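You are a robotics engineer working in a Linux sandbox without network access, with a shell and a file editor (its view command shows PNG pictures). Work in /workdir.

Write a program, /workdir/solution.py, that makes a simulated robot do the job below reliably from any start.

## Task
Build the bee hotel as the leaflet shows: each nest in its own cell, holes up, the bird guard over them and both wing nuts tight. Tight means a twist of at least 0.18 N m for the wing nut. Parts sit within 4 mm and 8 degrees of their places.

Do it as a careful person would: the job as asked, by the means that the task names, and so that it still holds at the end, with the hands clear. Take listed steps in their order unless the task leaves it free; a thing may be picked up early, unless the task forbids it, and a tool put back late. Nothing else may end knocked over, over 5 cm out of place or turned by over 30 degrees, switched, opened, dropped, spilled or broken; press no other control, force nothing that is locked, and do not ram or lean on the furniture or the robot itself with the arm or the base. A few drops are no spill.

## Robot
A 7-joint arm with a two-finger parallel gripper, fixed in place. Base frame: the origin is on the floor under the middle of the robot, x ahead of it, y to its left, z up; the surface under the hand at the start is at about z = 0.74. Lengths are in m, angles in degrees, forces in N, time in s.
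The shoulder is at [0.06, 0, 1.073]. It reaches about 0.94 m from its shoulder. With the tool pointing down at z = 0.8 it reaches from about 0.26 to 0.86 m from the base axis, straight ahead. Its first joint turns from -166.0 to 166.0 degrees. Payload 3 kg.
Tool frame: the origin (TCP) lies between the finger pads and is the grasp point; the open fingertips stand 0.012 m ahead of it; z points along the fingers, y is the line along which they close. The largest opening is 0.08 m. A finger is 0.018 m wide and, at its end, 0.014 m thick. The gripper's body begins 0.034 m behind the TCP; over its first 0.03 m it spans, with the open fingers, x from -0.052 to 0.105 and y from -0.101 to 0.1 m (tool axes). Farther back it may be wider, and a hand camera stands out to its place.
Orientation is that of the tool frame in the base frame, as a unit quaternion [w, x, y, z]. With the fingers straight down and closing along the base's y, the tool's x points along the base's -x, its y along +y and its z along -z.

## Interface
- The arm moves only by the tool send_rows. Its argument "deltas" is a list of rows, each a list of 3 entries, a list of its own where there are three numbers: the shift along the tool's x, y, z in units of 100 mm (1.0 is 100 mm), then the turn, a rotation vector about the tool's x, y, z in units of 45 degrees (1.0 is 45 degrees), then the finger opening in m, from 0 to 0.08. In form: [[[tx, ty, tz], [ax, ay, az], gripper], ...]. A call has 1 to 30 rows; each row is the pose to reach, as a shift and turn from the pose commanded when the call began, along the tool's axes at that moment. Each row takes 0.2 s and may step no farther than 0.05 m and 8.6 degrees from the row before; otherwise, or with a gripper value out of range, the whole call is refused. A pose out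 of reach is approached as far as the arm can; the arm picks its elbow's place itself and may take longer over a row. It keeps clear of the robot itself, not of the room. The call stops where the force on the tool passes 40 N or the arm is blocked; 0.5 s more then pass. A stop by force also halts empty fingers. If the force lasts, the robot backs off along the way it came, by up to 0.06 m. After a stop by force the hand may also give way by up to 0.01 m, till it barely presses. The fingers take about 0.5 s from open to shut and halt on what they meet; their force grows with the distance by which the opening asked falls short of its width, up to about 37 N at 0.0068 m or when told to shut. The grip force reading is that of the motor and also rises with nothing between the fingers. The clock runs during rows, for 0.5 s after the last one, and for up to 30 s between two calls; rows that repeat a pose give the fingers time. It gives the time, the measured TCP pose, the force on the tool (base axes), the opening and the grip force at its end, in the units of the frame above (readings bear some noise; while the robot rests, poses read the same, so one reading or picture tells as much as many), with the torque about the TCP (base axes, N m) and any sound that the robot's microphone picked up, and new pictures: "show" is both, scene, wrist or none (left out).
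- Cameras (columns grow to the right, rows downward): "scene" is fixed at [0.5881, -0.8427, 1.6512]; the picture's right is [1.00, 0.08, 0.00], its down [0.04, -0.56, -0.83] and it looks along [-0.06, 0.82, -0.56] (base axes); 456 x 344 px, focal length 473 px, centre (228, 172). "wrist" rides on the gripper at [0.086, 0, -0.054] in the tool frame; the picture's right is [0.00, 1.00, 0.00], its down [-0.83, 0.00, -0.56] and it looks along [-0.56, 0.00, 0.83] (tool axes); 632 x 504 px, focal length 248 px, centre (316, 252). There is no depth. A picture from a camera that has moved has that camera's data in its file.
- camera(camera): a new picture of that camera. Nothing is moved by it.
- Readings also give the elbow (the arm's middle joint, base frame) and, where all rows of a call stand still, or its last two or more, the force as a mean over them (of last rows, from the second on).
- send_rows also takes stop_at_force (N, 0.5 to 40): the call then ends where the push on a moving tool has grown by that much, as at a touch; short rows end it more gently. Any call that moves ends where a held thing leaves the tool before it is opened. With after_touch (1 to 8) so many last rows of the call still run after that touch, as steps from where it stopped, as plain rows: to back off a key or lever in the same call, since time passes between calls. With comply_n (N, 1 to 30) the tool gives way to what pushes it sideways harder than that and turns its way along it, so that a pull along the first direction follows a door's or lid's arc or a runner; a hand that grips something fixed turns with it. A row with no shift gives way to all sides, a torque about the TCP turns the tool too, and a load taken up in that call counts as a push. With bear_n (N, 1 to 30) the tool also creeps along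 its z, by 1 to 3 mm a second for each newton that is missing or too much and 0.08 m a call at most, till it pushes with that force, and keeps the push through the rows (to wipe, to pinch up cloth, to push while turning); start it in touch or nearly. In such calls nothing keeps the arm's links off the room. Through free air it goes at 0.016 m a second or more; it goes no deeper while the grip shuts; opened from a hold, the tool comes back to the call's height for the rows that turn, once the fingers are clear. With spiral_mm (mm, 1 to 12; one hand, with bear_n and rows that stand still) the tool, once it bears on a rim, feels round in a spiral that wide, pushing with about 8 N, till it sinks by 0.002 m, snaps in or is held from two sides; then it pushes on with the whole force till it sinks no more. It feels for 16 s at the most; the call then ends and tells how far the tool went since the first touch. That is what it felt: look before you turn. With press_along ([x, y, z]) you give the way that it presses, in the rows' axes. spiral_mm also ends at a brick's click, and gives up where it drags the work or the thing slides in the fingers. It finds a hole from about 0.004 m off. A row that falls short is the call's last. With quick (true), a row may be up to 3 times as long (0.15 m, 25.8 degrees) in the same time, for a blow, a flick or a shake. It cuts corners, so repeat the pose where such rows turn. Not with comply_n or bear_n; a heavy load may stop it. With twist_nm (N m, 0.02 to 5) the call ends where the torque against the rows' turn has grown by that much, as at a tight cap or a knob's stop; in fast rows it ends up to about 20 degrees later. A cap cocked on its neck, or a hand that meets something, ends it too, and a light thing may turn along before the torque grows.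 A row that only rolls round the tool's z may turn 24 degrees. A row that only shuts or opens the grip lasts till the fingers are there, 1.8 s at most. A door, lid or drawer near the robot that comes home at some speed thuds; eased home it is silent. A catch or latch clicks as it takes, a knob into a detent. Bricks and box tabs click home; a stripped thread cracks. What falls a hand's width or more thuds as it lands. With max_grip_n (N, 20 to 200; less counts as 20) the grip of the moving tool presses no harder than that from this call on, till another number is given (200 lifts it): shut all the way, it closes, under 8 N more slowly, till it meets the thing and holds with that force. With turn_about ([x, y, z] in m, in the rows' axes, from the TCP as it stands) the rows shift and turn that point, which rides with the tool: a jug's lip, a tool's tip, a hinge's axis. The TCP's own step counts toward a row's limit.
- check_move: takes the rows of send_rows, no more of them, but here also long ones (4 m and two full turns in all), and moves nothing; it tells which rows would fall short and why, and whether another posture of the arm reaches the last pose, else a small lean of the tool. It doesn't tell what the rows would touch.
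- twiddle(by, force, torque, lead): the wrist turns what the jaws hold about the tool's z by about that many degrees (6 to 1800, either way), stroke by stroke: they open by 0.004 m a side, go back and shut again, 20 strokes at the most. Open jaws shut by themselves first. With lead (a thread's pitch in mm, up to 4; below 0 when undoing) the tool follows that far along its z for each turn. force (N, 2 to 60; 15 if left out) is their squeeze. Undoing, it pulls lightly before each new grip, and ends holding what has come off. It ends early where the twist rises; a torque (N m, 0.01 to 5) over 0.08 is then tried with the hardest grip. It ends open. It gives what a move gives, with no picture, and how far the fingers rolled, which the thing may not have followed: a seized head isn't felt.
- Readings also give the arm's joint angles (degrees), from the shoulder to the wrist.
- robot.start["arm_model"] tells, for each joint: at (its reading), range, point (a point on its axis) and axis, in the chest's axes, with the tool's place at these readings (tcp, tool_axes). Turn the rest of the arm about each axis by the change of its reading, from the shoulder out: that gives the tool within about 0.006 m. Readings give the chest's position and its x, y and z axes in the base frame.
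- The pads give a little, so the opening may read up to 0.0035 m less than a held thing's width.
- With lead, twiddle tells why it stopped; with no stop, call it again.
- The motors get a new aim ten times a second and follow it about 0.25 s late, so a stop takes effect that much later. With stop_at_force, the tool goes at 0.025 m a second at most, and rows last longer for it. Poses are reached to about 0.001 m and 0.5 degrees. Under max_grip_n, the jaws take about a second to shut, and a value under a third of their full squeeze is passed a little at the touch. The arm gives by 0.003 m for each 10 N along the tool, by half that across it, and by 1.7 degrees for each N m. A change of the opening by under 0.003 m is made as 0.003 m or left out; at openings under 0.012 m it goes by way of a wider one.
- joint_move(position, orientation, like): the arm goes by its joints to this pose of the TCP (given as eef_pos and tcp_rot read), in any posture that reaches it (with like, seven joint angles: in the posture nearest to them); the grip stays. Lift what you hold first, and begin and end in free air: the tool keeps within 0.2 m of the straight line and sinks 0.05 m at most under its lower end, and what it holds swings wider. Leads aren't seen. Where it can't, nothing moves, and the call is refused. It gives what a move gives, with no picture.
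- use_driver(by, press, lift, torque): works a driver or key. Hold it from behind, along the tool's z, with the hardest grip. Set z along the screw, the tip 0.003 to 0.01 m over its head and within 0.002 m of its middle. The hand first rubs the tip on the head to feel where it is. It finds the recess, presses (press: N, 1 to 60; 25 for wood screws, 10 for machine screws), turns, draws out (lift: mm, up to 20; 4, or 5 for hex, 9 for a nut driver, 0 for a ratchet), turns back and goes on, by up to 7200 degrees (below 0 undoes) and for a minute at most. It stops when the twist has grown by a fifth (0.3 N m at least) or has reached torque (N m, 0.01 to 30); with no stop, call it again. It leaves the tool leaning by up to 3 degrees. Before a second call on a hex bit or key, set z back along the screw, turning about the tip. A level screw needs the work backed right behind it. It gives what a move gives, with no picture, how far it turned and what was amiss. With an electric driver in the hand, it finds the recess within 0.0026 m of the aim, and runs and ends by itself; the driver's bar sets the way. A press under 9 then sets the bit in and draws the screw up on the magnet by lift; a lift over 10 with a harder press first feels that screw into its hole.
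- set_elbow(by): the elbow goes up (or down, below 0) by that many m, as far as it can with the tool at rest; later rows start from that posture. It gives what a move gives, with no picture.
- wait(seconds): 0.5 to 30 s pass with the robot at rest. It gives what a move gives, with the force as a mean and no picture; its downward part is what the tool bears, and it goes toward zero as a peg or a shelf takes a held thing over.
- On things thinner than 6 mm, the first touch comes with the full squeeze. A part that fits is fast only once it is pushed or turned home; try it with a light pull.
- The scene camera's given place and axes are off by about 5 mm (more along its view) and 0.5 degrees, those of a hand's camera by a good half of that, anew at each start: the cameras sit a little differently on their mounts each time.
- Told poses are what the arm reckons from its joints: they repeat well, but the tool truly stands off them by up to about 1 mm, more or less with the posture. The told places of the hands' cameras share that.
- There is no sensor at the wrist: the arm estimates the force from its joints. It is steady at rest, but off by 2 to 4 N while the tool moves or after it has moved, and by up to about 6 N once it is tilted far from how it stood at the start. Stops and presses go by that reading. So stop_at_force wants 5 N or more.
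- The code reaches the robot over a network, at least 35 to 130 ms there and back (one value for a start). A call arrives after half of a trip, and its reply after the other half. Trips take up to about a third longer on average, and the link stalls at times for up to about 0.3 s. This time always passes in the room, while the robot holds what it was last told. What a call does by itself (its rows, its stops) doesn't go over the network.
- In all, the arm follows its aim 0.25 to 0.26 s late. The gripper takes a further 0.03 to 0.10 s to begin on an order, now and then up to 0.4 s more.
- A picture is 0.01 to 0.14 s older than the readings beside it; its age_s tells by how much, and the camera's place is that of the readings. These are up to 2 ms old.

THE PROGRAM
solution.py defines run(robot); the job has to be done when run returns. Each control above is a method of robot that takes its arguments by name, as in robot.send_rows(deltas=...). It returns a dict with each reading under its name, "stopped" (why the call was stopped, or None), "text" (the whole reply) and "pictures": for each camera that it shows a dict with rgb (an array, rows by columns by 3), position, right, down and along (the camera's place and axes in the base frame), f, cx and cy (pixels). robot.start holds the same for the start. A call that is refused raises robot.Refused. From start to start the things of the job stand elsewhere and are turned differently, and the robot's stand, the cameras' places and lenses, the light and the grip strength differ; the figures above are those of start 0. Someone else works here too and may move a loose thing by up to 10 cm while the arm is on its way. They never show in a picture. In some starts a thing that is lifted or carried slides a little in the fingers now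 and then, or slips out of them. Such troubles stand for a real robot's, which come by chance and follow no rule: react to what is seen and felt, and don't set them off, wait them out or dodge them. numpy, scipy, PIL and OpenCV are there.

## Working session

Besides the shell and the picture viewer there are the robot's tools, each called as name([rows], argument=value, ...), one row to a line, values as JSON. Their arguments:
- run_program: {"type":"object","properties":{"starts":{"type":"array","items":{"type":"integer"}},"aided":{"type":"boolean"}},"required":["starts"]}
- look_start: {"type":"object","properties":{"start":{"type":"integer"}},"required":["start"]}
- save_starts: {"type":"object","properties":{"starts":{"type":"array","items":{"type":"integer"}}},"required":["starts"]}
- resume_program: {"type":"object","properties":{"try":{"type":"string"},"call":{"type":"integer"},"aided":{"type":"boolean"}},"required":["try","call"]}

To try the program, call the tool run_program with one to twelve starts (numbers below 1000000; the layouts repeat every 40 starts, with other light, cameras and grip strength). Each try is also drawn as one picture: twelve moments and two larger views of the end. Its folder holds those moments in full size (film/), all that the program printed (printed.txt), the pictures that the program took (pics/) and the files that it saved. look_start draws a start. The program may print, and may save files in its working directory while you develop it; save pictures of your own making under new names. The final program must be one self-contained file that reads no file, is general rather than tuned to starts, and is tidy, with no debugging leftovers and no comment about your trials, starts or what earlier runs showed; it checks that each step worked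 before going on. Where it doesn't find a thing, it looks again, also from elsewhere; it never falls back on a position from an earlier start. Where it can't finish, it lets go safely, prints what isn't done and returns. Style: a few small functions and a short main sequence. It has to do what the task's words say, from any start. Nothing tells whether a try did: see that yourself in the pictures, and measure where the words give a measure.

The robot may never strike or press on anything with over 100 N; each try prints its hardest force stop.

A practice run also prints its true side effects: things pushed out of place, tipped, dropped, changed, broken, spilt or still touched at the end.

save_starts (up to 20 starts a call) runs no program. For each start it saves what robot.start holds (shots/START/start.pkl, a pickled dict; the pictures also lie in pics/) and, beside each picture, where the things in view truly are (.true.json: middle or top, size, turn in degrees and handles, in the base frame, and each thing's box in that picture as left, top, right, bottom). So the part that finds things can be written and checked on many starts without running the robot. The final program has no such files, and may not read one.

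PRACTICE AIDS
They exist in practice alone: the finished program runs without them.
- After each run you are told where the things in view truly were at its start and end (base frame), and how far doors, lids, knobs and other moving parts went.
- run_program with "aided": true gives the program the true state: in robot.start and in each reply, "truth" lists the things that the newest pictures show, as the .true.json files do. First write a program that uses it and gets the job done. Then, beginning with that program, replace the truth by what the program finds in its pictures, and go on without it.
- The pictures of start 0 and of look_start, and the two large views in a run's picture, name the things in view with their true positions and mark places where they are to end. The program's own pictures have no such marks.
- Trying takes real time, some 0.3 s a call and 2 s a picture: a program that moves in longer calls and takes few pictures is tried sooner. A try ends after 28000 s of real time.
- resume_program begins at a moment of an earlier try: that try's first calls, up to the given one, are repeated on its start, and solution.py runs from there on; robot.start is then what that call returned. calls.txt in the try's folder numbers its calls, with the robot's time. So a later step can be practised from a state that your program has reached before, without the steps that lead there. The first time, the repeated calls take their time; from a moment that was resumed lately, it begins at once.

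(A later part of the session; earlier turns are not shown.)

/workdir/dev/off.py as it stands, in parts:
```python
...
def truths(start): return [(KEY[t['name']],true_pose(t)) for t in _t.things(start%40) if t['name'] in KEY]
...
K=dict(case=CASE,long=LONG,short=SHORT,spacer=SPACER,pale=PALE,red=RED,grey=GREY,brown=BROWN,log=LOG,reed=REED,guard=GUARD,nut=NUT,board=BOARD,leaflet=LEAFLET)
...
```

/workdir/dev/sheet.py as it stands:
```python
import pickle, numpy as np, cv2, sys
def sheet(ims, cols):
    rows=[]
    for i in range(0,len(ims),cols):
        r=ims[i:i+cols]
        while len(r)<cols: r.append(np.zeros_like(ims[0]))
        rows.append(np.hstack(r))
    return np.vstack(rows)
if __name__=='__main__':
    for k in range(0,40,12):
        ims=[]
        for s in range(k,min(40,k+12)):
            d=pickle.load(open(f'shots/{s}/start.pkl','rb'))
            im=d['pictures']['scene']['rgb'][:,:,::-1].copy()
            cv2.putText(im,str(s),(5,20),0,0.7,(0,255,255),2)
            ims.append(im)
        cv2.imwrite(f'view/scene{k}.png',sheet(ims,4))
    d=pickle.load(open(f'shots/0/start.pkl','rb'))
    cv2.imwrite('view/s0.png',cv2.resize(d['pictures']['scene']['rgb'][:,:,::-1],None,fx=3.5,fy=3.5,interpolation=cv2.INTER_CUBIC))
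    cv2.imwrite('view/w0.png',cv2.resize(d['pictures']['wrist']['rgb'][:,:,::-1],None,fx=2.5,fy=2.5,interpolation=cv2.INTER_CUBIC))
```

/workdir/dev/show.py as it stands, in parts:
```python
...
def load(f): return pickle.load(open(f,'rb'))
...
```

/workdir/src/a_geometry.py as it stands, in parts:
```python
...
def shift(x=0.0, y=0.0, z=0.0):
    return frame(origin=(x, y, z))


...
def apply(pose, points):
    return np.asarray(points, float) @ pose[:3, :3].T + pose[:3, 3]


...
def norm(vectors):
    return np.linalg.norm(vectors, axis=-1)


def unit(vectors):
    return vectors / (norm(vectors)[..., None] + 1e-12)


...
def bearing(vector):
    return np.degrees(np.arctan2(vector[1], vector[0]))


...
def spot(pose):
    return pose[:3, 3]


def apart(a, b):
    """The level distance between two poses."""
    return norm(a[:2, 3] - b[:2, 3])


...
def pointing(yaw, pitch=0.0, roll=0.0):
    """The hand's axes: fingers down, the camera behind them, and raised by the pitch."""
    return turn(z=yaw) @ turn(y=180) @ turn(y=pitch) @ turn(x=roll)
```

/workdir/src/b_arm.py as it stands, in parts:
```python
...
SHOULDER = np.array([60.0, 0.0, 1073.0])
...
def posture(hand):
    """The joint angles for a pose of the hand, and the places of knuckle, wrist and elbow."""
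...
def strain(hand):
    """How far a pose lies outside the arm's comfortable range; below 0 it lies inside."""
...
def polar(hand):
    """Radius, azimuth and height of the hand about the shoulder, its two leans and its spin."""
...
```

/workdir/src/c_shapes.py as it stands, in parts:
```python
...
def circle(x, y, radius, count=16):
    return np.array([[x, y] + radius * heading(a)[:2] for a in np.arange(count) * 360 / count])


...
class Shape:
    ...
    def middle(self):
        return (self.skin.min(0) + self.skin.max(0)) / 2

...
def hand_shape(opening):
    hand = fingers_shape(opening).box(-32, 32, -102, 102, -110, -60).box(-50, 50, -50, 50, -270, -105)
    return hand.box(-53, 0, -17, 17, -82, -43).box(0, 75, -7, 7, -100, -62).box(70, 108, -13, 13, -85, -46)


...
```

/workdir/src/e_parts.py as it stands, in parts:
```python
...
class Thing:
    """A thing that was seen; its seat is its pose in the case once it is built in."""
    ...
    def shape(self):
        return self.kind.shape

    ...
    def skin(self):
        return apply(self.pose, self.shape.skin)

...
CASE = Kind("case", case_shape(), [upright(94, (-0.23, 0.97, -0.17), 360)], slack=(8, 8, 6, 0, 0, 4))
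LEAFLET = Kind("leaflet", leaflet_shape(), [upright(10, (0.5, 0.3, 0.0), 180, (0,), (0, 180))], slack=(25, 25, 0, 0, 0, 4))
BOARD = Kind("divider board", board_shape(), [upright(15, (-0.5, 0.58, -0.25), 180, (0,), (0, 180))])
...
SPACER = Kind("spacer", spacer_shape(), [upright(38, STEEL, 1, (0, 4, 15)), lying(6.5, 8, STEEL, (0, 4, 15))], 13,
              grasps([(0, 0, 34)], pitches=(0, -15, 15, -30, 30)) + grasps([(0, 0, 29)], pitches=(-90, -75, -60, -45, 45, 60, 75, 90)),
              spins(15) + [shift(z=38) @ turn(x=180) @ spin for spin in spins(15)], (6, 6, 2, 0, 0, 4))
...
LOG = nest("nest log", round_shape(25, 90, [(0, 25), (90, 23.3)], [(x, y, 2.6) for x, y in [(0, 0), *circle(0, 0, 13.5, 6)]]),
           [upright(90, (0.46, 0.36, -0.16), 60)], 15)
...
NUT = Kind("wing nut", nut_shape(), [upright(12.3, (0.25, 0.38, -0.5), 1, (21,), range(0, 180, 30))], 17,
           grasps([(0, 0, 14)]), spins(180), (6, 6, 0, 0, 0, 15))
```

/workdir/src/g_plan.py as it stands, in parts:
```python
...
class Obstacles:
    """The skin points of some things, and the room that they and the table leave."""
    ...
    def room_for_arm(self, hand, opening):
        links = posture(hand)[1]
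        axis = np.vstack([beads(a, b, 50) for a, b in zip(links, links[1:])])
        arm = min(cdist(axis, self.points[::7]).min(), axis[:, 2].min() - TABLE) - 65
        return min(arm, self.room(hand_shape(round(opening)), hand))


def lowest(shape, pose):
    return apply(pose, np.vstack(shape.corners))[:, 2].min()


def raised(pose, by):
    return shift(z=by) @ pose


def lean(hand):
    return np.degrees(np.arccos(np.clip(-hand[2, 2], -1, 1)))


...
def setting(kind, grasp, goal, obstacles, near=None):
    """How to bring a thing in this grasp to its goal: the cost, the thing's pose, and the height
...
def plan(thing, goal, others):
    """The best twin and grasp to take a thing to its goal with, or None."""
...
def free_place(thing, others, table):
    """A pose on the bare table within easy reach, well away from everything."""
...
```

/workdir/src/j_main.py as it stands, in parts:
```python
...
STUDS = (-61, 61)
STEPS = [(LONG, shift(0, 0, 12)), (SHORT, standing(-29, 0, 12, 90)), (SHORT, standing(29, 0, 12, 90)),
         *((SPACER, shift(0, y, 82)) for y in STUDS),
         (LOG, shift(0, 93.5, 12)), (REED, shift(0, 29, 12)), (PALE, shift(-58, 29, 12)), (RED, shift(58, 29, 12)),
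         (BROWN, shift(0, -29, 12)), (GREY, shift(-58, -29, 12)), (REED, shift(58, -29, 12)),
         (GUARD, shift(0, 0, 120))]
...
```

```bash
cd /workdir && cat dev/instr.py dev/off.py dev/layouts.py dev/build.sh dev/lg.sh dev/sub.py dev/truth.py; ls runs data
```

```text
# ---- development instrumentation
import pickle as _pk, traceback as _tb, time as _time
np.set_printoptions(precision=2,suppress=True,linewidth=200)
_TRUTH={}; _L=open('log.txt','w'); _N=[0]; _B=[None]; _FITS=[]
def log(*a): print(f'[{_N[0]}]',*a,file=_L,flush=True)
class _Robot:
    def __init__(s,r): s.r=r; s.start=r.start; s.Refused=r.Refused
    def __getattr__(s,n):
        def f(**k):
            o=getattr(s.r,n)(**k); _N[0]+=1
            if n=='camera': s.last=o
            elif o.get('stopped') or 'out of reach' in o['text'] or 'sound' in o['text'] or n!='send_rows' or 'heard' in o['text']:
                log('  CALL',n,{a:b for a,b in k.items() if a!='deltas'},'|',' ; '.join(l for l in o['text'].split('\n') if not l.startswith(('chest','elbow','tcp_rot','joints allow','time_s','truth','stops so')))[:700])
            return o
        return f
_KEYS={'stopped','text','time_s','eef_pos','tcp_rot','ft_force','wrist_torque','opening','grasp_force','joint angles','elbow','chest position','chest axes','pictures','mean force',"joints allow a turn about the tool's z of",'truth'}
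_fit=fit; _infind=[0]
def _name(shape): return next((v.name for v in globals().values() if isinstance(v,Kind) and v.shape is shape),'?')
def fit(shape,pose,views,slack,others=(),pivot=None):
    q,sh=_fit(shape,pose,views,slack,others,pivot)
    if not _infind[0]:
        pv=shift(*apply(pose,shape.middle)) if pivot is None else pivot
        log('   fit',_name(shape),'hand' if pivot is not None else '',f'{sh:.2f}',six_of(inverse(pv)@q@inverse(pose)@pv),[v.n for v in views])
        _FITS.append(dict(name=_name(shape),before=pose,after=q,share=sh,slack=slack,pivot=pivot,views=[(v.n,v.hand,v.gap) for v in views],mount=views[0].arm.mount,others=[(t.kind.name,t.pose) for t in others]))
    return q,sh
_find=find
def find(kind,*a):
    _infind[0]=1; LOGF.clear(); t=_find(kind,*a); _infind[0]=0
    rows=sorted([(round(c*s*s,2),round(c,2),round(float(s),2)) for _,_,_,c,s,o in LOGF if not o])[::-1][:3]
    log('  find',kind.name,t and (t.middle.round(0),round(t.pose[2,2],1)),[tuple(map(float,r)) for r in rows]); return t
_look=Arm.look
def _lk(s):
    was=s.pose; v=_look(s); v.n=_N[0]; v.gap=s.gap; e=six_of(inverse(was)@s.pose)
    if abs(e).max()>0.7: log('   pose off',e)
    b=_B[0]; tr=s.robot.last.get('truth')
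    if b and tr:
        _TRUTH[_N[0]]=tr
        for t in b.things:
            c=[x for x in tr if x['name'].endswith(t.kind.name)]
            if not c or t.kind in (CASE,LEAFLET,BOARD): continue
            m=apply(s.pose@inverse(b.grasp),t.shape.middle) if t is b.held else t.middle
            x=min(c,key=lambda x:norm(1000*np.array(x['centre'])-m)); e=1000*np.array(x['centre'])-m
            if t is b.held: log('   TRUE held',t.kind.name,'err(tool)',e@s.pose[:3,:3],'tilt',x['tilt'],'believed',round(np.degrees(np.arccos(min(1,abs((s.pose@inverse(b.grasp))[2,2])))),1))
            elif norm(e)>6 and (len(c)>1 or sum(o.kind is t.kind for o in b.things)==1): log('   TRUE off',t.kind.name,e,'at',x['centre'],'tilt',x['tilt'])
    return v
Arm.look=_lk
def _wrap(owner,name,show):
    f=getattr(owner,name) if owner else globals()[name]
    def g(*a,**k):
        t=_time.process_time()
        try: r=f(*a,**k)
        except Trouble as e: log(' TROUBLE in',name,':',e); raise
        s=show(r,*a,**k)
        if s is not None: log(s,f'({_time.process_time()-t:.1f}s)' if _time.process_time()-t>2 else '')
        return r
    setattr(owner,name,g) if owner else globals().__setitem__(name,g)
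_wrap(Arm,'feel',lambda r,s,goal,*a,**k:f'  feel {r} left {spot(s.pose)-spot(goal)}')
_wrap(Arm,'grip',lambda r,s,o:f'  grip {o} gap {s.gap:.1f} f {s.reply["grasp_force"]}')
_wrap(None,'plan',lambda r,t,*a:f' plan {t.kind.name} '+(f'{polar(t.pose@r[0]@r[1])} g {spot(r[1])}' if r else 'NONE'))
_wrap(None,'line_up',lambda r,b,*a,**k:f'  lined up rise {r[1]} {polar(b.arm.pose)} in case {six_of(inverse(b.case.pose)@r[0])}')
_wrap(None,'advance',lambda r,b,k,*a:f'=== advance {k.name} {r} t={b.arm.reply["time_s"]}')
_wrap(None,'recover',lambda r,b:f'=== recovered')
_wrap(None,'survey',lambda r,b,*a:(_B.__setitem__(0,b),f'=== surveyed, mount {six_of(inverse(CAMERA)@b.arm.mount)} bias {spot(b.arm.bias)}')[1])
_run=run
def run(robot):
    try: _run(_Robot(robot))
    except Exception: s=_tb.format_exc(); log(s); print(s.strip().split('\n')[-1][:200])
    _pk.dump(_FITS,open('fits.pkl','wb')); _pk.dump(_TRUTH,open('truth.pkl','wb'))
"""Offline helpers: load run pictures as Views."""
import sys,glob,json,os,pickle,time,re
sys.path.insert(0,'/workdir/dev')
for f in sorted(glob.glob('/workdir/src/*.py')): exec(compile(open(f).read(),f,'exec'))
from sheet import sheet
import truth as _t
class FakeArm:
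    def __init__(s): s.mount=CAMERA; s.gap=80; s.bias=np.eye(4)
def picture(f):
    p=json.load(open(f[:-4]+'.json')); p['rgb']=cv2.imread(f)[...,::-1].copy(); return p
def mkview(p,arm,gap=80):
    arm.pose=arm.bias@camera_pose(p)@inverse(CAMERA); arm.gap=gap; v=View(p,arm); v.rgb=p['rgb']; return v
def run_dir(r): return glob.glob(f'/workdir/runs/{r}*')[0] if not os.path.isdir(r) else r
def run_views(r,which=slice(1,9),arm=None):
    arm=arm or FakeArm(); fs=sorted(glob.glob(run_dir(r)+'/pics/*_wrist.png'))[which]
    return arm,[mkview(picture(f),arm) for f in fs]
KEY={'bee hotel case':'case','long divider':'long','short divider':'short','spacer':'spacer','pale nest block':'pale','reed bundle':'reed','red nest block':'red','grey nest block':'grey','brown nest block':'brown','nest log':'log','bird guard':'guard','wing nut':'nut'}
def true_pose(t):
    c=1000*np.array(t['centre']); n=KEY.get(t['name']); P=standing(*c,t['yaw'])
    if n=='case': return P@shift(0,-35.4,-74.5)
    if n=='spacer' and t['tilt']>45: return P@turn(x=90)@shift(z=-19)
    return P@shift(z=-{'long':35,'short':35,'spacer':19,'guard':8,'nut':11}.get(n,45))
def truths(start): return [(KEY[t['name']],true_pose(t)) for t in _t.things(start%40) if t['name'] in KEY]
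def overlay(v,items,fx=2,box=None,others=()):
    pts=[v.trace(s,p,p,others)[0] for s,p in items]; allp=np.vstack(pts+[np.zeros((0,2))])
    if box is None: x0,y0,x1,y1=0,0,632,470
    elif len(box)==2:
        c=(allp.max(0)+allp.min(0))/2 if len(allp) else np.array([316,252]); x0,y0=np.clip(c-np.array(box)/2,0,np.array([632,504])-box).astype(int); x1,y1=x0+box[0],y0+box[1]
    else: x0,y0,x1,y1=box
    im=cv2.resize(v.rgb[y0:y1,x0:x1,::-1],None,fx=fx,fy=fx,interpolation=cv2.INTER_CUBIC)
    for p in (allp+0.5-[x0,y0])*fx-0.5: cv2.circle(im,(int(round(p[0])),int(round(p[1]))),1 if fx>1.5 else 0,(255,0,255),-1)
    return im
np.set_printoptions(precision=2,suppress=True,linewidth=160)
K=dict(case=CASE,long=LONG,short=SHORT,spacer=SPACER,pale=PALE,red=RED,grey=GREY,brown=BROWN,log=LOG,reed=REED,guard=GUARD,nut=NUT,board=BOARD,leaflet=LEAFLET)
def kind_named(n): return next(v for v in globals().values() if isinstance(v,Kind) and v.name==n)
class Replay:
    def __init__(s,r):
        s.d=run_dir(r); s.F=pickle.load(open(s.d+'/fits.pkl','rb')); s.files=sorted(glob.glob(s.d+'/pics/*_wrist.png')); s.arm=FakeArm()
        s.cams=[int(l.split()[0]) for l in open(s.d+'/calls.txt') if l.split()[-1]=='camera']
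        s.files=[f for f in s.files if not f.endswith('/000_wrist.png')]
    def view(s,n,hand,gap):
        p=picture(s.files[s.cams.index(n)]); s.arm.pose=hand; s.arm.gap=gap; v=View(p,s.arm); v.rgb=p['rgb']; v.n=n; v.age=p.get('age_s'); return v
    def get(s,n,name=None,k=0):
        f=[f for f in s.F if f['views'][0][0]==n and (name is None or f['name'].startswith(name))][k]; s.arm.mount=f['mount']
        f['V']=[s.view(*v) for v in f['views']]; f['shape']=kind_named(f['name']).shape; f['O']=[Thing(kind_named(a),b) for a,b in f['others']]; return f
    def show(s,n,name=None,fx=1.5,box=None,which='after',k=0):
        f=s.get(n,name,k); im=overlay(f['V'][0],[(f['shape'],f[which])],fx,box,f['O']); cv2.putText(im,f"{n} {f['share']:.2f}",(5,20),0,0.6,(0,255,255),2); return im
"""Leaflet pose and table outline of each layout, from its scene picture."""
import sys; sys.path.insert(0,'/workdir/dev')
from off import *
out={}
for s in range(40):
    p=dict(pickle.load(open(f'shots/{s}/start.pkl','rb'))['pictures']['scene']); im=np.zeros((504,632,3),np.uint8); im[:344,:456]=p['rgb']; p['rgb']=im
    v=mkview(p,FakeArm()); v.steepness=np.zeros((504,632),np.float32); v.steepness[:344,:456]=1; v.fingers=Shape().box(900,901,900,901,0,1)
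    c=v.camera; mid=spot(c)+c[:3,2]*(TABLE-c[2,3])/c[2,2]; tab=table_outline([v],mid); T=truths(s); yaw=bearing(dict(T)['long'][:3,0])
    best=(0,None)
    for dx,dy,a in product(range(-120,121,30),range(60,301,30),range(-16,17,8)):
        P=standing(mid[0],mid[1],TABLE,yaw+a)@shift(dx,dy); px,n,_=v.trace(LEAFLET.shape,P,P,[])
        if len(px)<60: continue
        cs=v.pixels(apply(inverse(c),apply(P@turn(x=60),[(x,y,0) for x in np.linspace(-205,205,12) for y in np.linspace(8,298,9)])))
        b=sample(v.image,[cs])[0]; sc=((b.min(1)>150)&(np.ptp(b,axis=1)<45)).mean()
        if sc>best[0]: best=(sc,P)
    q,sh=fit(LEAFLET.shape,best[1],[v],(35,35,0,0,0,8)); q,sh=fit(LEAFLET.shape,q,[v],(15,15,8,0,0,3)); q[2,3]=TABLE
    out[s]=dict(leaflet=q,table=tab,mid=mid); print(s,round(sh,2),spot(q)[:2].round(0),round(bearing(q[:3,0])),end=' | ')
pickle.dump(out,open('data/layouts.pkl','wb'))
#!/bin/bash
# usage: dev/build.sh file...   (default: all of src)
cd /workdir
if [ $# -eq 0 ]; then cat src/*.py > solution.py; else cat "$@" > solution.py; fi
python -m py_compile solution.py && wc -l solution.py
#!/bin/bash
# usage: dev/lg.sh RUN [fromcall]  -- compact log
f=$(ls -d /workdir/runs/$1* | head -1)/log.txt
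grep -v '^  File\|^    [a-z~^ ]\|pose off\|  find ' $f | awk -F'[][]' -v n=${2:-0} '{ if ($2+0>=n || $2=="") print }' | sed 's/np.float64//g; s/array//g; s/  */ /g; s/-0\. /0 /g; s/0\. /0 /g' | cut -c1-${3:-260}
def sub(f,*pairs):
    import glob
    f=glob.glob('/workdir/src/'+f+'*')[0] if '/' not in f else f
    s=open(f).read()
    for a,b in zip(pairs[::2],pairs[1::2]):
        assert s.count(a)==1,(f,a,s.count(a)); s=s.replace(a,b)
    open(f,'w').write(s)
import json, numpy as np, pickle
def things(s):
    out=[]
    for c in ('scene','wrist'):
        for t in json.load(open(f'/workdir/shots/{s}/pics/000_{c}.true.json'))['things']:
            if not any(o['name']==t['name'] and o['centre']==t['centre'] for o in out): out.append(t)
    return out
if __name__=='__main__':
    for s in range(40):
        T=things(s)
        d=pickle.load(open(f'shots/{s}/start.pkl','rb'))
        print('==',s,len(T),d['eef_pos'],d['tcp_rot'],d['chest position'],'scene',d['pictures']['scene']['position'],round(d['pictures']['scene']['f']),d['pictures']['scene']['rgb'].shape,'wf',d['pictures']['wrist']['f'],d['pictures']['wrist']['rgb'].shape)
        if s<40:
            print('   '+'; '.join(f"{t['name'][:9]} {t['centre'][0]:.2f},{t['centre'][1]:.2f},{t['yaw']:.0f}"+(f" TILT{t['tilt']}" if t['tilt'] else '') for t in sorted(T,key=lambda t:t['name'])))
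data:
layouts.pkl

runs:
002_start1
004_start0
005_start0
006_start0
007_start33
008_start41
008_start44
008_start52
008_start56
009_start45
010_start45
011_start45
012_start45
013_start0
013_start41
013_start44
013_start45
014_start0
014_start44
015_start0
015_start2
015_start3
015_start41
015_start44
015_start6
```

```bash
cd /workdir && cat > dev/tplan.py <<'EOF'
"""Offline planning check with true poses."""
import sys; sys.path.insert(0,'/workdir/dev')
from off import *
L=pickle.load(open('data/layouts.pkl','rb'))
def world(s):
    T=truths(s); th=[Thing(K[n],p) for n,p in T]
    th.append(Thing(BOARD,dict(T)['long']@shift(z=-15))); th.append(Thing(LEAFLET,L[s%40]['leaflet']))
    return th,next(t for t in th if t.kind is CASE)
def sim(s):
    th,case=world(s); notes=[]
    for kind,seat in STEPS:
        loose=[t for t in th if t.kind is kind and t.seat is None]
        if not loose: notes.append(f'no {kind.name}'); continue
        for k in range(4):
            done=False
            for t in loose:
                o=[x for x in th if x is not t]; w=plan(t,case.pose@seat,o)
                if w:
                    h=t.pose@w[0]@w[1]; st=setting(kind,w[1],case.pose@seat,Obstacles(o))
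                    if lean(h)>1 or st[2]>20: notes.append(f'{kind.name[:6]} lean{lean(h):.0f} rise{st[2]}')
                    t.pose=case.pose@seat; t.seat=seat; done=True; break
            if done: break
            nests=sorted([x for x in th if x.kind.width==50 and x.seat is None and x not in loose],key=lambda x:apart(x.pose,loose[0].pose))
            for t in [*loose,*nests[:2]]:
                o=[x for x in th if x is not t]; pl=free_place(t,o,L[s%40]['table']); w=plan(t,pl,o)
                if w: notes.append(f'[{kind.name[:6]}: aside {t.kind.name[:6]} lean{lean(t.pose@w[0]@w[1]):.0f}]'); t.pose=pl; break
            else: notes.append(f'!!STUCK {kind.name}'); break
        if not done: notes.append(f'!!FAIL {kind.name} at {spot(loose[0].pose).round(0)} r={polar(loose[0].pose)[0]:.0f}'); loose[0].pose=case.pose@seat; loose[0].seat=seat
    for y in STUDS:
        t=[t for t in th if t.kind is NUT and t.seat is None][0]; o=[x for x in th if x is not t]; g=case.pose@shift(0,y,149)
        w=plan(t,g,o)
        if not w: notes.append(f'!!nut pick r={polar(t.pose)[0]:.0f}')
        t.pose=g; t.seat=g
        ok=[a for a in range(-135,225,15) if strain(shift(*spot(g)+[0,0,5])@pointing(bearing(spot(g)-SHOULDER)+a))<0]
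        notes.append(f'stud r={polar(g)[0]:.0f} {ok[0] if ok else None}..{ok[-1] if ok else None}')
    return notes
if __name__=='__main__':
    for s in map(int,sys.argv[1:]):
        t=time.time(); print(s,'; '.join(sim(s)),f'({time.time()-t:.0f}s)',flush=True)
EOF
export OMP_NUM_THREADS=1 OPENBLAS_NUM_THREADS=1; (python dev/tplan.py $(seq 0 2 39) > /tmp/p0.txt 2>&1 &) ; python dev/tplan.py $(seq 1 2 39) > /tmp/p1.txt 2>&1; sleep 5; sort -n /tmp/p0.txt /tmp/p1.txt
```

```text
                                     ~~~^^^
      ~~~~~~~~~~~~~~~~~~~~~~~~~~~~~~~~~~~~~~~~~~~~~~~~~~~^^^
    t=[t for t in th if t.kind is NUT and t.seat is None][0]; o=[x for x in th if x is not t]; g=case.pose@shift(0,y,149)
    t=time.time(); print(s,'; '.join(sim(s)),f'({time.time()-t:.0f}s)',flush=True)
  File "/workdir/dev/tplan.py", line 30, in sim
  File "/workdir/dev/tplan.py", line 39, in <module>
0 nest l lean15 rise13; grey n lean0 rise21; reed b lean0 rise21; stud r=491 -90..180; stud r=584 -90..180 (4s)
IndexError: list index out of range
Traceback (most recent call last):
1 [spacer: aside nest l lean0]; [spacer: aside nest l lean0]; [spacer: aside nest l lean0]; [spacer: aside nest l lean0]; !!FAIL spacer at [303. 394. 740.] r=463; red ne lean15 rise1; [brown : aside grey n lean0]; [brown : aside reed b lean0]; [brown : aside reed b lean0]; [brown : aside reed b lean0]; !!FAIL brown nest block at [316. 848. 740.] r=886; grey n lean0 rise21; reed b lean0 rise21; stud r=604 -90..180; stud r=612 -90..180 (8s)
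2 grey n lean0 rise21; reed b lean0 rise21; stud r=554 -90..180; stud r=565 -90..180 (4s)
3 [spacer: aside red ne lean0]; pale n lean45 rise3; grey n lean0 rise21; reed b lean0 rise21; stud r=572 -90..180; stud r=685 -90..180 (5s)
4 spacer lean15 rise1; [nest l: aside pale n lean30]; [nest l: aside red ne lean0]; [nest l: aside reed b lean0]; [nest l: aside brown  lean0]; !!FAIL nest log at [740. 578. 740.] r=892; grey n lean0 rise21; reed b lean0 rise21; stud r=602 -90..180; stud r=615 -90..180 (5s)
5 spacer lean15 rise1; grey n lean0 rise21; stud r=573 -90..180; stud r=693 -90..180 (4s)
6 short  lean15 rise3; [spacer: aside reed b lean0]; spacer lean15 rise1; red ne lean15 rise1; grey n lean0 rise21; reed b lean0 rise21; stud r=490 -90..180; !!nut pick r=443; stud r=607 -90..180 (5s)
7 grey n lean0 rise21; reed b lean0 rise21; stud r=464 -90..180; stud r=585 -90..180 (4s)
8 grey n lean0 rise21; reed b lean0 rise21; stud r=679 -90..180; stud r=565 -90..180 (5s)
10 red ne lean15 rise1; brown  lean30 rise3; grey n lean0 rise21; reed b lean0 rise21; stud r=619 -90..180; stud r=739 -90..180 (4s)
```

```bash
cd /workdir && python - <<'EOF'
import re
s=open('dev/tplan.py').read()
s=s.replace("""    th.append(Thing(BOARD""","""    for y in (-61.5,-119.5):
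        p=dict(T)['long']@shift(128,y,6)
        if not any(t.kind is NUT and apart(t.pose,p)<10 for t in th): th.append(Thing(NUT,p))
    th.append(Thing(BOARD""")
open('dev/tplan.py','w').write(s)
EOF
export OMP_NUM_THREADS=1 OPENBLAS_NUM_THREADS=1; (python dev/tplan.py $(seq 0 2 39) > /tmp/p0.txt 2>&1 &) ; python dev/tplan.py $(seq 1 2 39) > /tmp/p1.txt 2>&1; sleep 8; sort -n /tmp/p0.txt /tmp/p1.txt | sed 's/grey n lean0 rise21; //; s/reed b lean0 rise21; //; s/ -90..180//g'
```

```text
0 nest l lean15 rise13; stud r=491; stud r=584 (7s)
1 [spacer: aside nest l lean0]; [spacer: aside nest l lean0]; [spacer: aside nest l lean0]; [spacer: aside nest l lean0]; !!FAIL spacer at [303. 394. 740.] r=463; red ne lean15 rise1; [brown : aside grey n lean0]; [brown : aside reed b lean0]; [brown : aside reed b lean0]; [brown : aside reed b lean0]; !!FAIL brown nest block at [316. 848. 740.] r=886; stud r=604; stud r=612 (14s)
2 stud r=554; stud r=565 (7s)
3 [spacer: aside red ne lean0]; pale n lean45 rise3; stud r=572; stud r=685 (8s)
4 spacer lean15 rise1; [nest l: aside pale n lean30]; [nest l: aside red ne lean0]; [nest l: aside reed b lean0]; [nest l: aside brown  lean0]; !!FAIL nest log at [740. 578. 740.] r=892; stud r=602; stud r=615 (7s)
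5 spacer lean15 rise1; stud r=573; stud r=693 (7s)
6 short  lean15 rise3; [spacer: aside reed b lean0]; spacer lean15 rise1; red ne lean15 rise1; stud r=490; !!nut pick r=443; stud r=607 (8s)
7 stud r=464; stud r=585 (7s)
8 stud r=679; stud r=565 (7s)
9 no spacer; stud r=588; stud r=606 (6s)
10 red ne lean15 rise1; brown  lean30 rise3; stud r=619; stud r=739 (7s)
11 short  lean15 rise3; stud r=486; stud r=445 (7s)
12 short  lean15 rise3; spacer lean15 rise1; [spacer: aside reed b lean0]; [spacer: aside grey n lean0]; [spacer: aside grey n lean0]; [spacer: aside grey n lean0]; !!FAIL spacer at [534. 384. 750.] r=610; stud r=403; stud r=405 (9s)
13 spacer lean15 rise1; pale n lean15 rise1; red ne lean15 rise1; brown  lean30 rise3; stud r=577; stud r=690 (7s)
14 short  lean15 rise3; pale n lean15 rise1; grey n lean15 rise23; stud r=365; stud r=388 (7s)
15 red ne lean45 rise3; [brown : aside grey n lean0]; [brown : aside grey n lean0]; [brown : aside grey n lean0]; [brown : aside grey n lean0]; !!FAIL brown nest block at [492. 742. 740.] r=859; stud r=506; stud r=628 (8s)
16 spacer lean15 rise1; [spacer: aside reed b lean0]; [spacer: aside reed b lean0]; [spacer: aside reed b lean0]; [spacer: aside reed b lean0]; !!FAIL spacer at [477. 132. 746.] r=438; brown  lean15 rise1; stud r=549; stud r=669 (9s)
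17 spacer lean15 rise1; stud r=578; stud r=458 (7s)
18 bird g lean15 rise1; stud r=513; stud r=635 (7s)
19 short  lean15 rise5; [spacer: aside pale n lean0]; [spacer: aside pale n lean0]; [spacer: aside pale n lean0]; [spacer: aside pale n lean0]; !!FAIL spacer at [565. 243. 746.] r=561; stud r=556; !!nut pick r=457; stud r=567 (8s)
20 short  lean15 rise3; spacer lean15 rise1; red ne lean15 rise1; stud r=434; !!nut pick r=426; stud r=552 (7s)
21 spacer lean15 rise1; pale n lean15 rise1; stud r=419; stud r=533 (7s)
22 spacer lean15 rise1; reed b lean15 rise3; stud r=467; !!nut pick r=459; stud r=584 (6s)
23 red ne lean15 rise1; grey n lean15 rise25; stud r=653; stud r=695 (5s)
24 short  lean15 rise3; spacer lean15 rise1; reed b lean15 rise19; stud r=627; !!nut pick r=425; stud r=505 (5s)
25 spacer lean15 rise1; pale n lean15 rise1; stud r=629; stud r=631 (4s)
26 short  lean15 rise3; spacer lean15 rise1; red ne lean15 rise1; reed b lean15 rise19; stud r=537; !!nut pick r=435; stud r=418 (5s)
27 [spacer: aside pale n lean0]; [spacer: aside pale n lean0]; [spacer: aside pale n lean0]; [spacer: aside pale n lean0]; !!FAIL spacer at [672. 303. 746.] r=683; stud r=601; stud r=480 (5s)
28 red ne lean45 rise21; grey n lean15 rise25; stud r=603; stud r=633 (4s)
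29 short  lean15 rise3; short  lean15 rise3; spacer lean15 rise1; reed b lean15 rise19; stud r=619; !!nut pick r=431; stud r=500 (4s)
30 bird g lean15 rise1; stud r=609; stud r=647 (4s)
31 [spacer: aside reed b lean0]; [spacer: aside reed b lean0]; [spacer: aside reed b lean0]; [spacer: aside reed b lean0]; !!FAIL spacer at [640. 406. 746.] r=708; stud r=635; stud r=658 (6s)
32 spacer lean15 rise1; grey n lean15 rise23; stud r=481; stud r=603 (5s)
33 short  lean15 rise3; spacer lean15 rise1; stud r=704; !!nut pick r=442; stud r=584 (4s)
34 pale n lean15 rise1; stud r=405; stud r=524 (5s)
35 grey n lean30 rise23; !!STUCK bird guard; !!FAIL bird guard at [803. 368. 740.] r=829; stud r=586; stud r=705 (5s)
36 stud r=494; stud r=616 (5s)
37 spacer lean45 rise1; pale n lean15 rise1; stud r=557; stud r=571 (5s)
38 nest l lean15 rise13; red ne lean15 rise1; stud r=591; stud r=699 (5s)
39 short  lean15 rise3; spacer lean45 rise1; reed b lean15 rise21; stud r=448; !!nut pick r=427; stud r=564 (6s)
```

```bash
cd /workdir && grep -n 'CALL' runs/015_start3/log.txt | head -5 | cut -c1-900; dev/lg.sh 015_start3 | grep -v ' fit ' | grep -n -B8 -A3 'CALL' | head -40; ls runs/015_start3 runs/015_start3/film
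```

```text
114:[97]   CALL send_rows {} | time_s: 167.1 ; eef_pos: [0.4019, 0.3586, 0.8336] ; ft_force: [-0.2, 3.0, 0.7] ; wrist_torque: [-0.36, -0.2, 0.21] ; opening: 0.0802 ; grasp_force: 0.1 ; joint angles: [11.9, 20.7, 37.7, 139.0, 86.3, 6.6, -130.3] ; stops so far: 1, the hardest at 86 N ; stopped in row 15: the force on the tool passed its limit at 86 N (the readings are from after the stop); the commanded pose is now the measured one
116:[98]   CALL send_rows {} | time_s: 168.1 ; eef_pos: [0.402, 0.3585, 0.8329] ; ft_force: [-1.1, 1.4, 3.6] ; mean force: [-1.15, 1.31, 3.57] ; wrist_torque: [-0.19, -0.25, 0.18] ; opening: 0.0798 ; grasp_force: 0.0 ; joint angles: [11.9, 20.6, 37.5, 139.2, 85.4, 7.0, -129.3] ; stops so far: 1, the hardest at 86 N
118:[99]   CALL send_rows {} | time_s: 169.8 ; eef_pos: [0.4033, 0.3587, 0.9385] ; ft_force: [0.5, 1.4, -0.7] ; mean force: [0.43, 1.31, -0.29] ; wrist_torque: [-0.05, -0.18, 0.1] ; opening: 0.0802 ; grasp_force: 0.1 ; joint angles: [12.4, -0.8, 34.5, 145.8, 62.6, 21.7, -100.0] ; stops so far: 1, the hardest at 86 N
121:[100]   CALL send_rows {} | time_s: 172.3 ; eef_pos: [0.4036, 0.3703, 0.8955] ; ft_force: [-0.7, 0.8, -0.3] ; mean force: [-0.16, 0.64, -0.29] ; wrist_torque: [-0.02, -0.18, 0.16] ; opening: 0.0802 ; grasp_force: 0.0 ; joint angles: [20.5, 10.3, 26.0, 136.0, -6.7, 35.4, -24.8] ; stops so far: 1, the hardest at 86 N
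124:[102]   CALL send_rows {} | time_s: 176.1 ; eef_pos: [0.4005, 0.3585, 0.8347] ; ft_force: [-0.5, 0.9, -0.3] ; wrist_torque: [-0.03, -0.17, 0.12] ; opening: 0.0802 ; grasp_force: 0.0 ; joint angles: [13.2, 19.5, 35.6, 140.1, 79.2, 9.2, -122.7] ; stops so far: 2, the hardest at 86 N ; stopped in row 15: the force on the tool passed its limit at 75 N (the readings are from after the stop); the commanded pose is now the measured one
31-[84] grip 0 gap 12.5 f 20.9 
32-[87] TRUE held spacer err(tool) [ 0.48 0.48 -1.38] tilt 0 believed 0.0
33-[89] TRUE held spacer err(tool) [-0.19 0.45 -0.66] tilt 0 believed 0.0
34-[90] lined up rise 1 [572.62 51.8 924.23 0 0 50.09] in case [ 0 -61. 82. 0 0 165.] 
35-[91] feel True left [0 0 0.] F [-0.3, 2.0, 2.1] j [25.9, 25.4, 25.8, 122.0, -18.3, 36.3, -37.4] 
36-[92] grip 20 gap 20.5 f 0.0 
37-[94] === advance spacer True t=161.0 
38-[94] plan spacer [493.78 46.52 773.59 20.64 -21.77 43.48] g [ 0 0 34.] 
39:[97] CALL send_rows {} | time_s: 167.1 ; eef_pos: [0.4019, 0.3586, 0.8336] ; ft_force: [-0.2, 3.0, 0.7] ; wrist_torque: [-0.36, -0.2, 0.21] ; opening: 0.0802 ; grasp_force: 0.1 ; joint angles: [11.9, 20.7, 37.7, 139.0, 86.3, 6.6, -130.3] ; stops so far: 1, the
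40-[97] TROUBLE in advance : the arm did not arrive (stopped in row 15: the force on the tool passed its limit at 86 N (the readings are from after the stop); the commanded pose is now the measured one)
41:[98] CALL send_rows {} | time_s: 168.1 ; eef_pos: [0.402, 0.3585, 0.8329] ; ft_force: [-1.1, 1.4, 3.6] ; mean force: [-1.15, 1.31, 3.57] ; wrist_torque: [-0.19, -0.25, 0.18] ; opening: 0.0798 ; grasp_force: 0.0 ; joint angles: [11.9, 20.6, 37.5, 139.2, 85.4, 7
42-[98] grip 80.0 gap 79.8 f 0.0 
43:[99] CALL send_rows {} | time_s: 169.8 ; eef_pos: [0.4033, 0.3587, 0.9385] ; ft_force: [0.5, 1.4, -0.7] ; mean force: [0.43, 1.31, -0.29] ; wrist_torque: [-0.05, -0.18, 0.1] ; opening: 0.0802 ; grasp_force: 0.1 ; joint angles: [12.4, -0.8, 34.5, 145.8, 62.6, 2
44-[99] === recovered 
45-[99] plan spacer [493.85 46.54 773.1 20.64 -21.78 43.46] g [ 0 0 34.] 
46:[100] CALL send_rows {} | time_s: 172.3 ; eef_pos: [0.4036, 0.3703, 0.8955] ; ft_force: [-0.7, 0.8, -0.3] ; mean force: [-0.16, 0.64, -0.29] ; wrist_torque: [-0.02, -0.18, 0.16] ; opening: 0.0802 ; grasp_force: 0.0 ; joint angles: [20.5, 10.3, 26.0, 136.0, -6.
47:[102] CALL send_rows {} | time_s: 176.1 ; eef_pos: [0.4005, 0.3585, 0.8347] ; ft_force: [-0.5, 0.9, -0.3] ; wrist_torque: [-0.03, -0.17, 0.12] ; opening: 0.0802 ; grasp_force: 0.0 ; joint angles: [13.2, 19.5, 35.6, 140.1, 79.2, 9.2, -122.7] ; stops so far: 2, 
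48-[102] TROUBLE in advance : the arm did not arrive (stopped in row 15: the force on the tool passed its limit at 75 N (the readings are from after the stop); the commanded pose is now the measured one)
49:[103] CALL send_rows {} | time_s: 177.1 ; eef_pos: [0.4008, 0.3586, 0.8346] ; ft_force: [-1.9, 0.6, 3.1] ; mean force: [-1.63, 0.48, 3.35] ; wrist_torque: [-0.06, -0.37, 0.12] ; opening: 0.0794 ; grasp_force: 0.1 ; joint angles: [13.2, 19.5, 35.6, 140.1, 79.1,
50-[103] grip 80.0 gap 79.4 f 0.1 
51:[104] CALL send_rows {} | time_s: 178.8 ; eef_pos: [0.4013, 0.3591, 0.9392] ; ft_force: [0.1, 1.7, -1.1] ; mean force: [0.32, 2.5, -0.96] ; wrist_torque: [-0.04, -0.24, 0.1] ; opening: 0.0802 ; grasp_force: 0.1 ; joint angles: [13.7, -0.9, 32.5, 145.6, 60.0, 2
52-[104] === recovered 
53-[104] plan spacer [493.91 46.55 772.89 20.63 -21.78 43.45] g [0 0 34.] 
54:[105] CALL send_rows {} | time_s: 181.2 ; eef_pos: [0.4027, 0.3708, 0.8958] ; ft_force: [0.1, 1.2, 1.1] ; mean force: [-0.17, 1.26, 0.91] ; wrist_torque: [-0.03, -0.17, 0.18] ; opening: 0.0802 ; grasp_force: 0.1 ; joint angles: [21.8, 10.1, 25.0, 136.0, -7.3, 
55:[107] CALL send_rows {} | time_s: 185.0 ; eef_pos: [0.3999, 0.3592, 0.8356] ; ft_force: [0.3, 1.9, 0.5] ; wrist_torque: [-0.21, -0.15, 0.21] ; opening: 0.0794 ; grasp_force: 0.5 ; joint angles: [14.6, 18.9, 34.1, 140.2, 79.3, 10.3, -122.1] ; stops so far: 3, t
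56-[107] TROUBLE in advance : the arm did not arrive (stopped in row 15: the force on the tool passed its limit at 62 N (the readings are from after the stop); the commanded pose is now the measured one)
57:[108] CALL send_rows {} | time_s: 186.1 ; eef_pos: [0.3999, 0.3592, 0.8356] ; ft_force: [1.2, 1.1, 0.0] ; mean force: [1.26, 1.01, 0.29] ; wrist_torque: [-0.11, -0.11, 0.22] ; opening: 0.0802 ; grasp_force: 0.1 ; joint angles: [14.7, 18.8, 34.0, 140.2, 79.0, 1
58-[108] grip 80.0 gap 80.2 f 0.1 
59:[109] CALL send_rows {} | time_s: 187.7 ; eef_pos: [0.4001, 0.359, 0.9397] ; ft_force: [0.6, 1.4, -0.1] ; mean force: [0.57, 1.33, 0.34] ; wrist_torque: [-0.16, -0.09, 0.13] ; opening: 0.0802 ; grasp_force: 0.1 ; joint angles: [15.0, -1.1, 31.2, 145.7, 60.3, 2
60-[109] === recovered 
61-[109] plan spacer [493.8 46.54 772.62 20.64 -21.77 43.46] g [ 0 0 34.] 
62:[110] CALL send_rows {} | time_s: 190.2 ; eef_pos: [0.4021, 0.3701, 0.8955] ; ft_force: [0.3, 0.2, 0.1] ; mean force: [0.26, 0.08, 0.19] ; wrist_torque: [0.03, -0.1, 0.24] ; opening: 0.0802 ; grasp_force: 0.1 ; joint angles: [22.6, 9.8, 24.2, 136.6, -7.0, 34.7
63:[112] CALL send_rows {} | time_s: 192.4 ; eef_pos: [0.4012, 0.3584, 0.8325] ; ft_force: [-1.1, 1.9, 0.2] ; wrist_torque: [-0.17, -0.25, 0.11] ; opening: 0.0802 ; grasp_force: 0.0 ; joint angles: [-11.2, 29.1, 53.8, 149.0, 17.6, -7.3, -72.9] ; stops so far: 4, 
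64-[112] TROUBLE in advance : the arm did not arrive (stopped in row 7: the force on the tool passed its limit at 45 N (the readings are from after the stop); the commanded pose is now the measured one)
65:[113] CALL send_rows {} | time_s: 193.4 ; eef_pos: [0.4016, 0.358, 0.8324] ; ft_force: [-0.8, 0.3, 3.0] ; mean force: [-0.94, 0.48, 2.91] ; wrist_torque: [-0.24, -0.23, 0.2] ; opening: 0.0798 ; grasp_force: 0.0 ; joint angles: [-11.4, 28.8, 53.8, 148.8, 17.5, 
66-[113] grip 80.0 gap 79.8 f 0.0 
67:[114] CALL send_rows {} | time_s: 195.1 ; eef_pos: [0.4038, 0.3592, 0.9389] ; ft_force: [0.5, 2.2, -0.6] ; mean force: [0.13, 1.85, 0.0] ; wrist_torque: [-0.31, -0.23, 0.09] ; opening: 0.0802 ; grasp_force: 0.1 ; joint angles: [-50.1, 14.9, 94.1, 149.9, 21.2, 
68-[114] === recovered 
69-[114] plan spacer [494.12 46.56 772.41 20.63 -21.78 43.44] g [ 0 0 34.] 
70:[115] CALL send_rows {} | time_s: 197.6 ; eef_pos: [0.4039, 0.3714, 0.8954] ; ft_force: [-1.0, 0.5, -0.3] ; mean force: [-0.83, 0.75, -0.4] ; wrist_torque: [-0.02, -0.22, 0.23] ; opening: 0.0802 ; grasp_force: 0.1 ; joint angles: [-2.5, 14.7, 48.6, 135.0, -17.
runs/015_start3:
calls.txt
film
film.png
fits.pkl
log.txt
pics
printed.txt
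solution.py
truth.pkl

runs/015_start3/film:
00_0s.png
01_12s.png
02_34s.png
03_64s.png
04_86s.png
05_99s.png
06_120s.png
07_133s.png
08_158s.png
09_176s.png
10_210s.png
11_231s.png
```

```bash
cd /workdir && cat > dev/why.py <<'EOF'
from tplan import *
def parts(hand):
    joints, links = posture(hand)
    span, line = norm(links[1] - SHOULDER), unit(links[1] - SHOULDER)
    lb = np.degrees(np.arccos(hand[:3, 2] @ line) - np.arccos(unit(links[1] - links[2]) @ line)) - 12
    return f'span{span:.0f} lb{lb:.0f} j5 {joints[4]:.0f} j6 {joints[5]:.0f} j7 {joints[6]:.0f}'
def why(s,name,idx=0,n=5,keep=lambda t:True):
    th,case=world(s); t=[x for x in th if x.kind is K[name]][idx]; o=[x for x in th if x is not t and keep(x)]; ob=Obstacles(o); rows=[]
    for tw,g in product(t.kind.twins,t.kind.grasps):
        h=t.pose@tw@g
        if lean(h)<47 and abs(h[2,1])<0.15:
            h=raised(h,max(0,lowest(t.shape,t.pose)+1.5-lowest(hand_shape(0),h)))
            st=max(strain(h),strain(raised(h,60))); rm=ob.room_for_arm(h,t.kind.width+12)
            who=min(o,key=lambda x:Obstacles([x]).room_for_arm(h,t.kind.width+12)).kind.name if st<20 else ''
            rows.append((max(st,0)+max(1.2-rm,0),f'  lean{lean(h):.0f} spin{polar(h)[5]:.0f} strain{st:.0f} room{rm:.1f} {who} {parts(h)}'))
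    print(s,name,spot(t.pose).round(0),'r',polar(t.pose)[0].round(0),'tilt',t.pose[2,2].round(1))
    for r in sorted(rows)[:n]: print(r[1])
if __name__=='__main__':
    for a in sys.argv[1:]:
        a=a.split(':'); why(int(a[0]),a[1],int(a[2]) if len(a)>2 else 0,3)
EOF
cd dev && cd .. && PYTHONPATH=dev python dev/why.py 1:brown 4:log 15:brown 35:guard 1:spacer:0 1:spacer:1 6:nut:0 6:nut:1 12:spacer:0 12:spacer:1 16:spacer:0 16:spacer:1 19:spacer:0 19:spacer:1 27:spacer:0 27:spacer:1 31:spacer:0 31:spacer:1
```

```text
Traceback (most recent call last):
  File "/workdir/dev/why.py", line 1, in <module>
    from tplan import *
  File "/workdir/dev/tplan.py", line 3, in <module>
    from off import *
  File "/workdir/dev/off.py", line 4, in <module>
    for f in sorted(glob.glob('/workdir/src/*.py')): exec(compile(open(f).read(),f,'exec'))
                                                     ~~~~^^^^^^^^^^^^^^^^^^^^^^^^^^^^^^^^^^
  File "/workdir/src/a_geometry.py", line 9, in <module>
    import cv2
ModuleNotFoundError: No module named 'cv2'
```

```bash
cd /workdir && cat > dev/topmap.py <<'EOF'
from tplan import *
def topmap(s,th=None,size=420,centre=None,scale=None):
    th=th or world(s)[0]; mid=L[s%40]['mid'] if centre is None else centre; scale=scale or size/1100
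    im=np.full((size,size,3),255,np.uint8); P=lambda p:np.int32(np.c_[size/2-(p[:,1]-mid[1])*scale,size/2-(p[:,0]-mid[0])*scale])
    cv2.fillPoly(im,[P(L[s%40]['table'])],(225,235,215))
    for r in (400,600,800): cv2.polylines(im,[P(circle(60,0,r,90))],True,(200,200,200))
    for t in sorted(th,key=lambda t:t.skin[:,2].max()*(t.kind is not SPACER)+999*(t.kind is SPACER)):
        for c in t.shape.corners:
            cv2.polylines(im,[cv2.convexHull(P(apply(t.pose,c)))],True,(0,0,255) if t.kind in (SPACER,NUT) else (90,90,90))
        if t.kind.width==50: cv2.putText(im,t.kind.name[:3] if t.kind is not LOG else 'log',tuple(map(int,P(t.middle[None])[0]+[-10,3])),0,0.35,(255,0,0))
    cv2.putText(im,str(s),(5,20),0,0.6,(0,0,0),2); return im
if __name__=='__main__':
    ims=[topmap(int(s),size=480) for s in sys.argv[1:]]
    while len(ims)%3: ims.append(ims[0]*0)
    cv2.imwrite('view/map.png',np.vstack([np.hstack(ims[i:i+3]) for i in range(0,len(ims),3)]))
EOF
PYTHONPATH=dev python dev/topmap.py 1 6 12 16 19 27 31 35 15
```

```text
Traceback (most recent call last):
  File "/workdir/dev/topmap.py", line 1, in <module>
    from tplan import *
  File "/workdir/dev/tplan.py", line 3, in <module>
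    from off import *
  File "/workdir/dev/off.py", line 4, in <module>
    for f in sorted(glob.glob('/workdir/src/*.py')): exec(compile(open(f).read(),f,'exec'))
                                                     ~~~~^^^^^^^^^^^^^^^^^^^^^^^^^^^^^^^^^^
  File "/workdir/src/a_geometry.py", line 9, in <module>
    import cv2
ModuleNotFoundError: No module named 'cv2'
```

View /workdir/view/map.png

```text
The path /workdir/view/map.png does not exist. Please provide a valid path.
```

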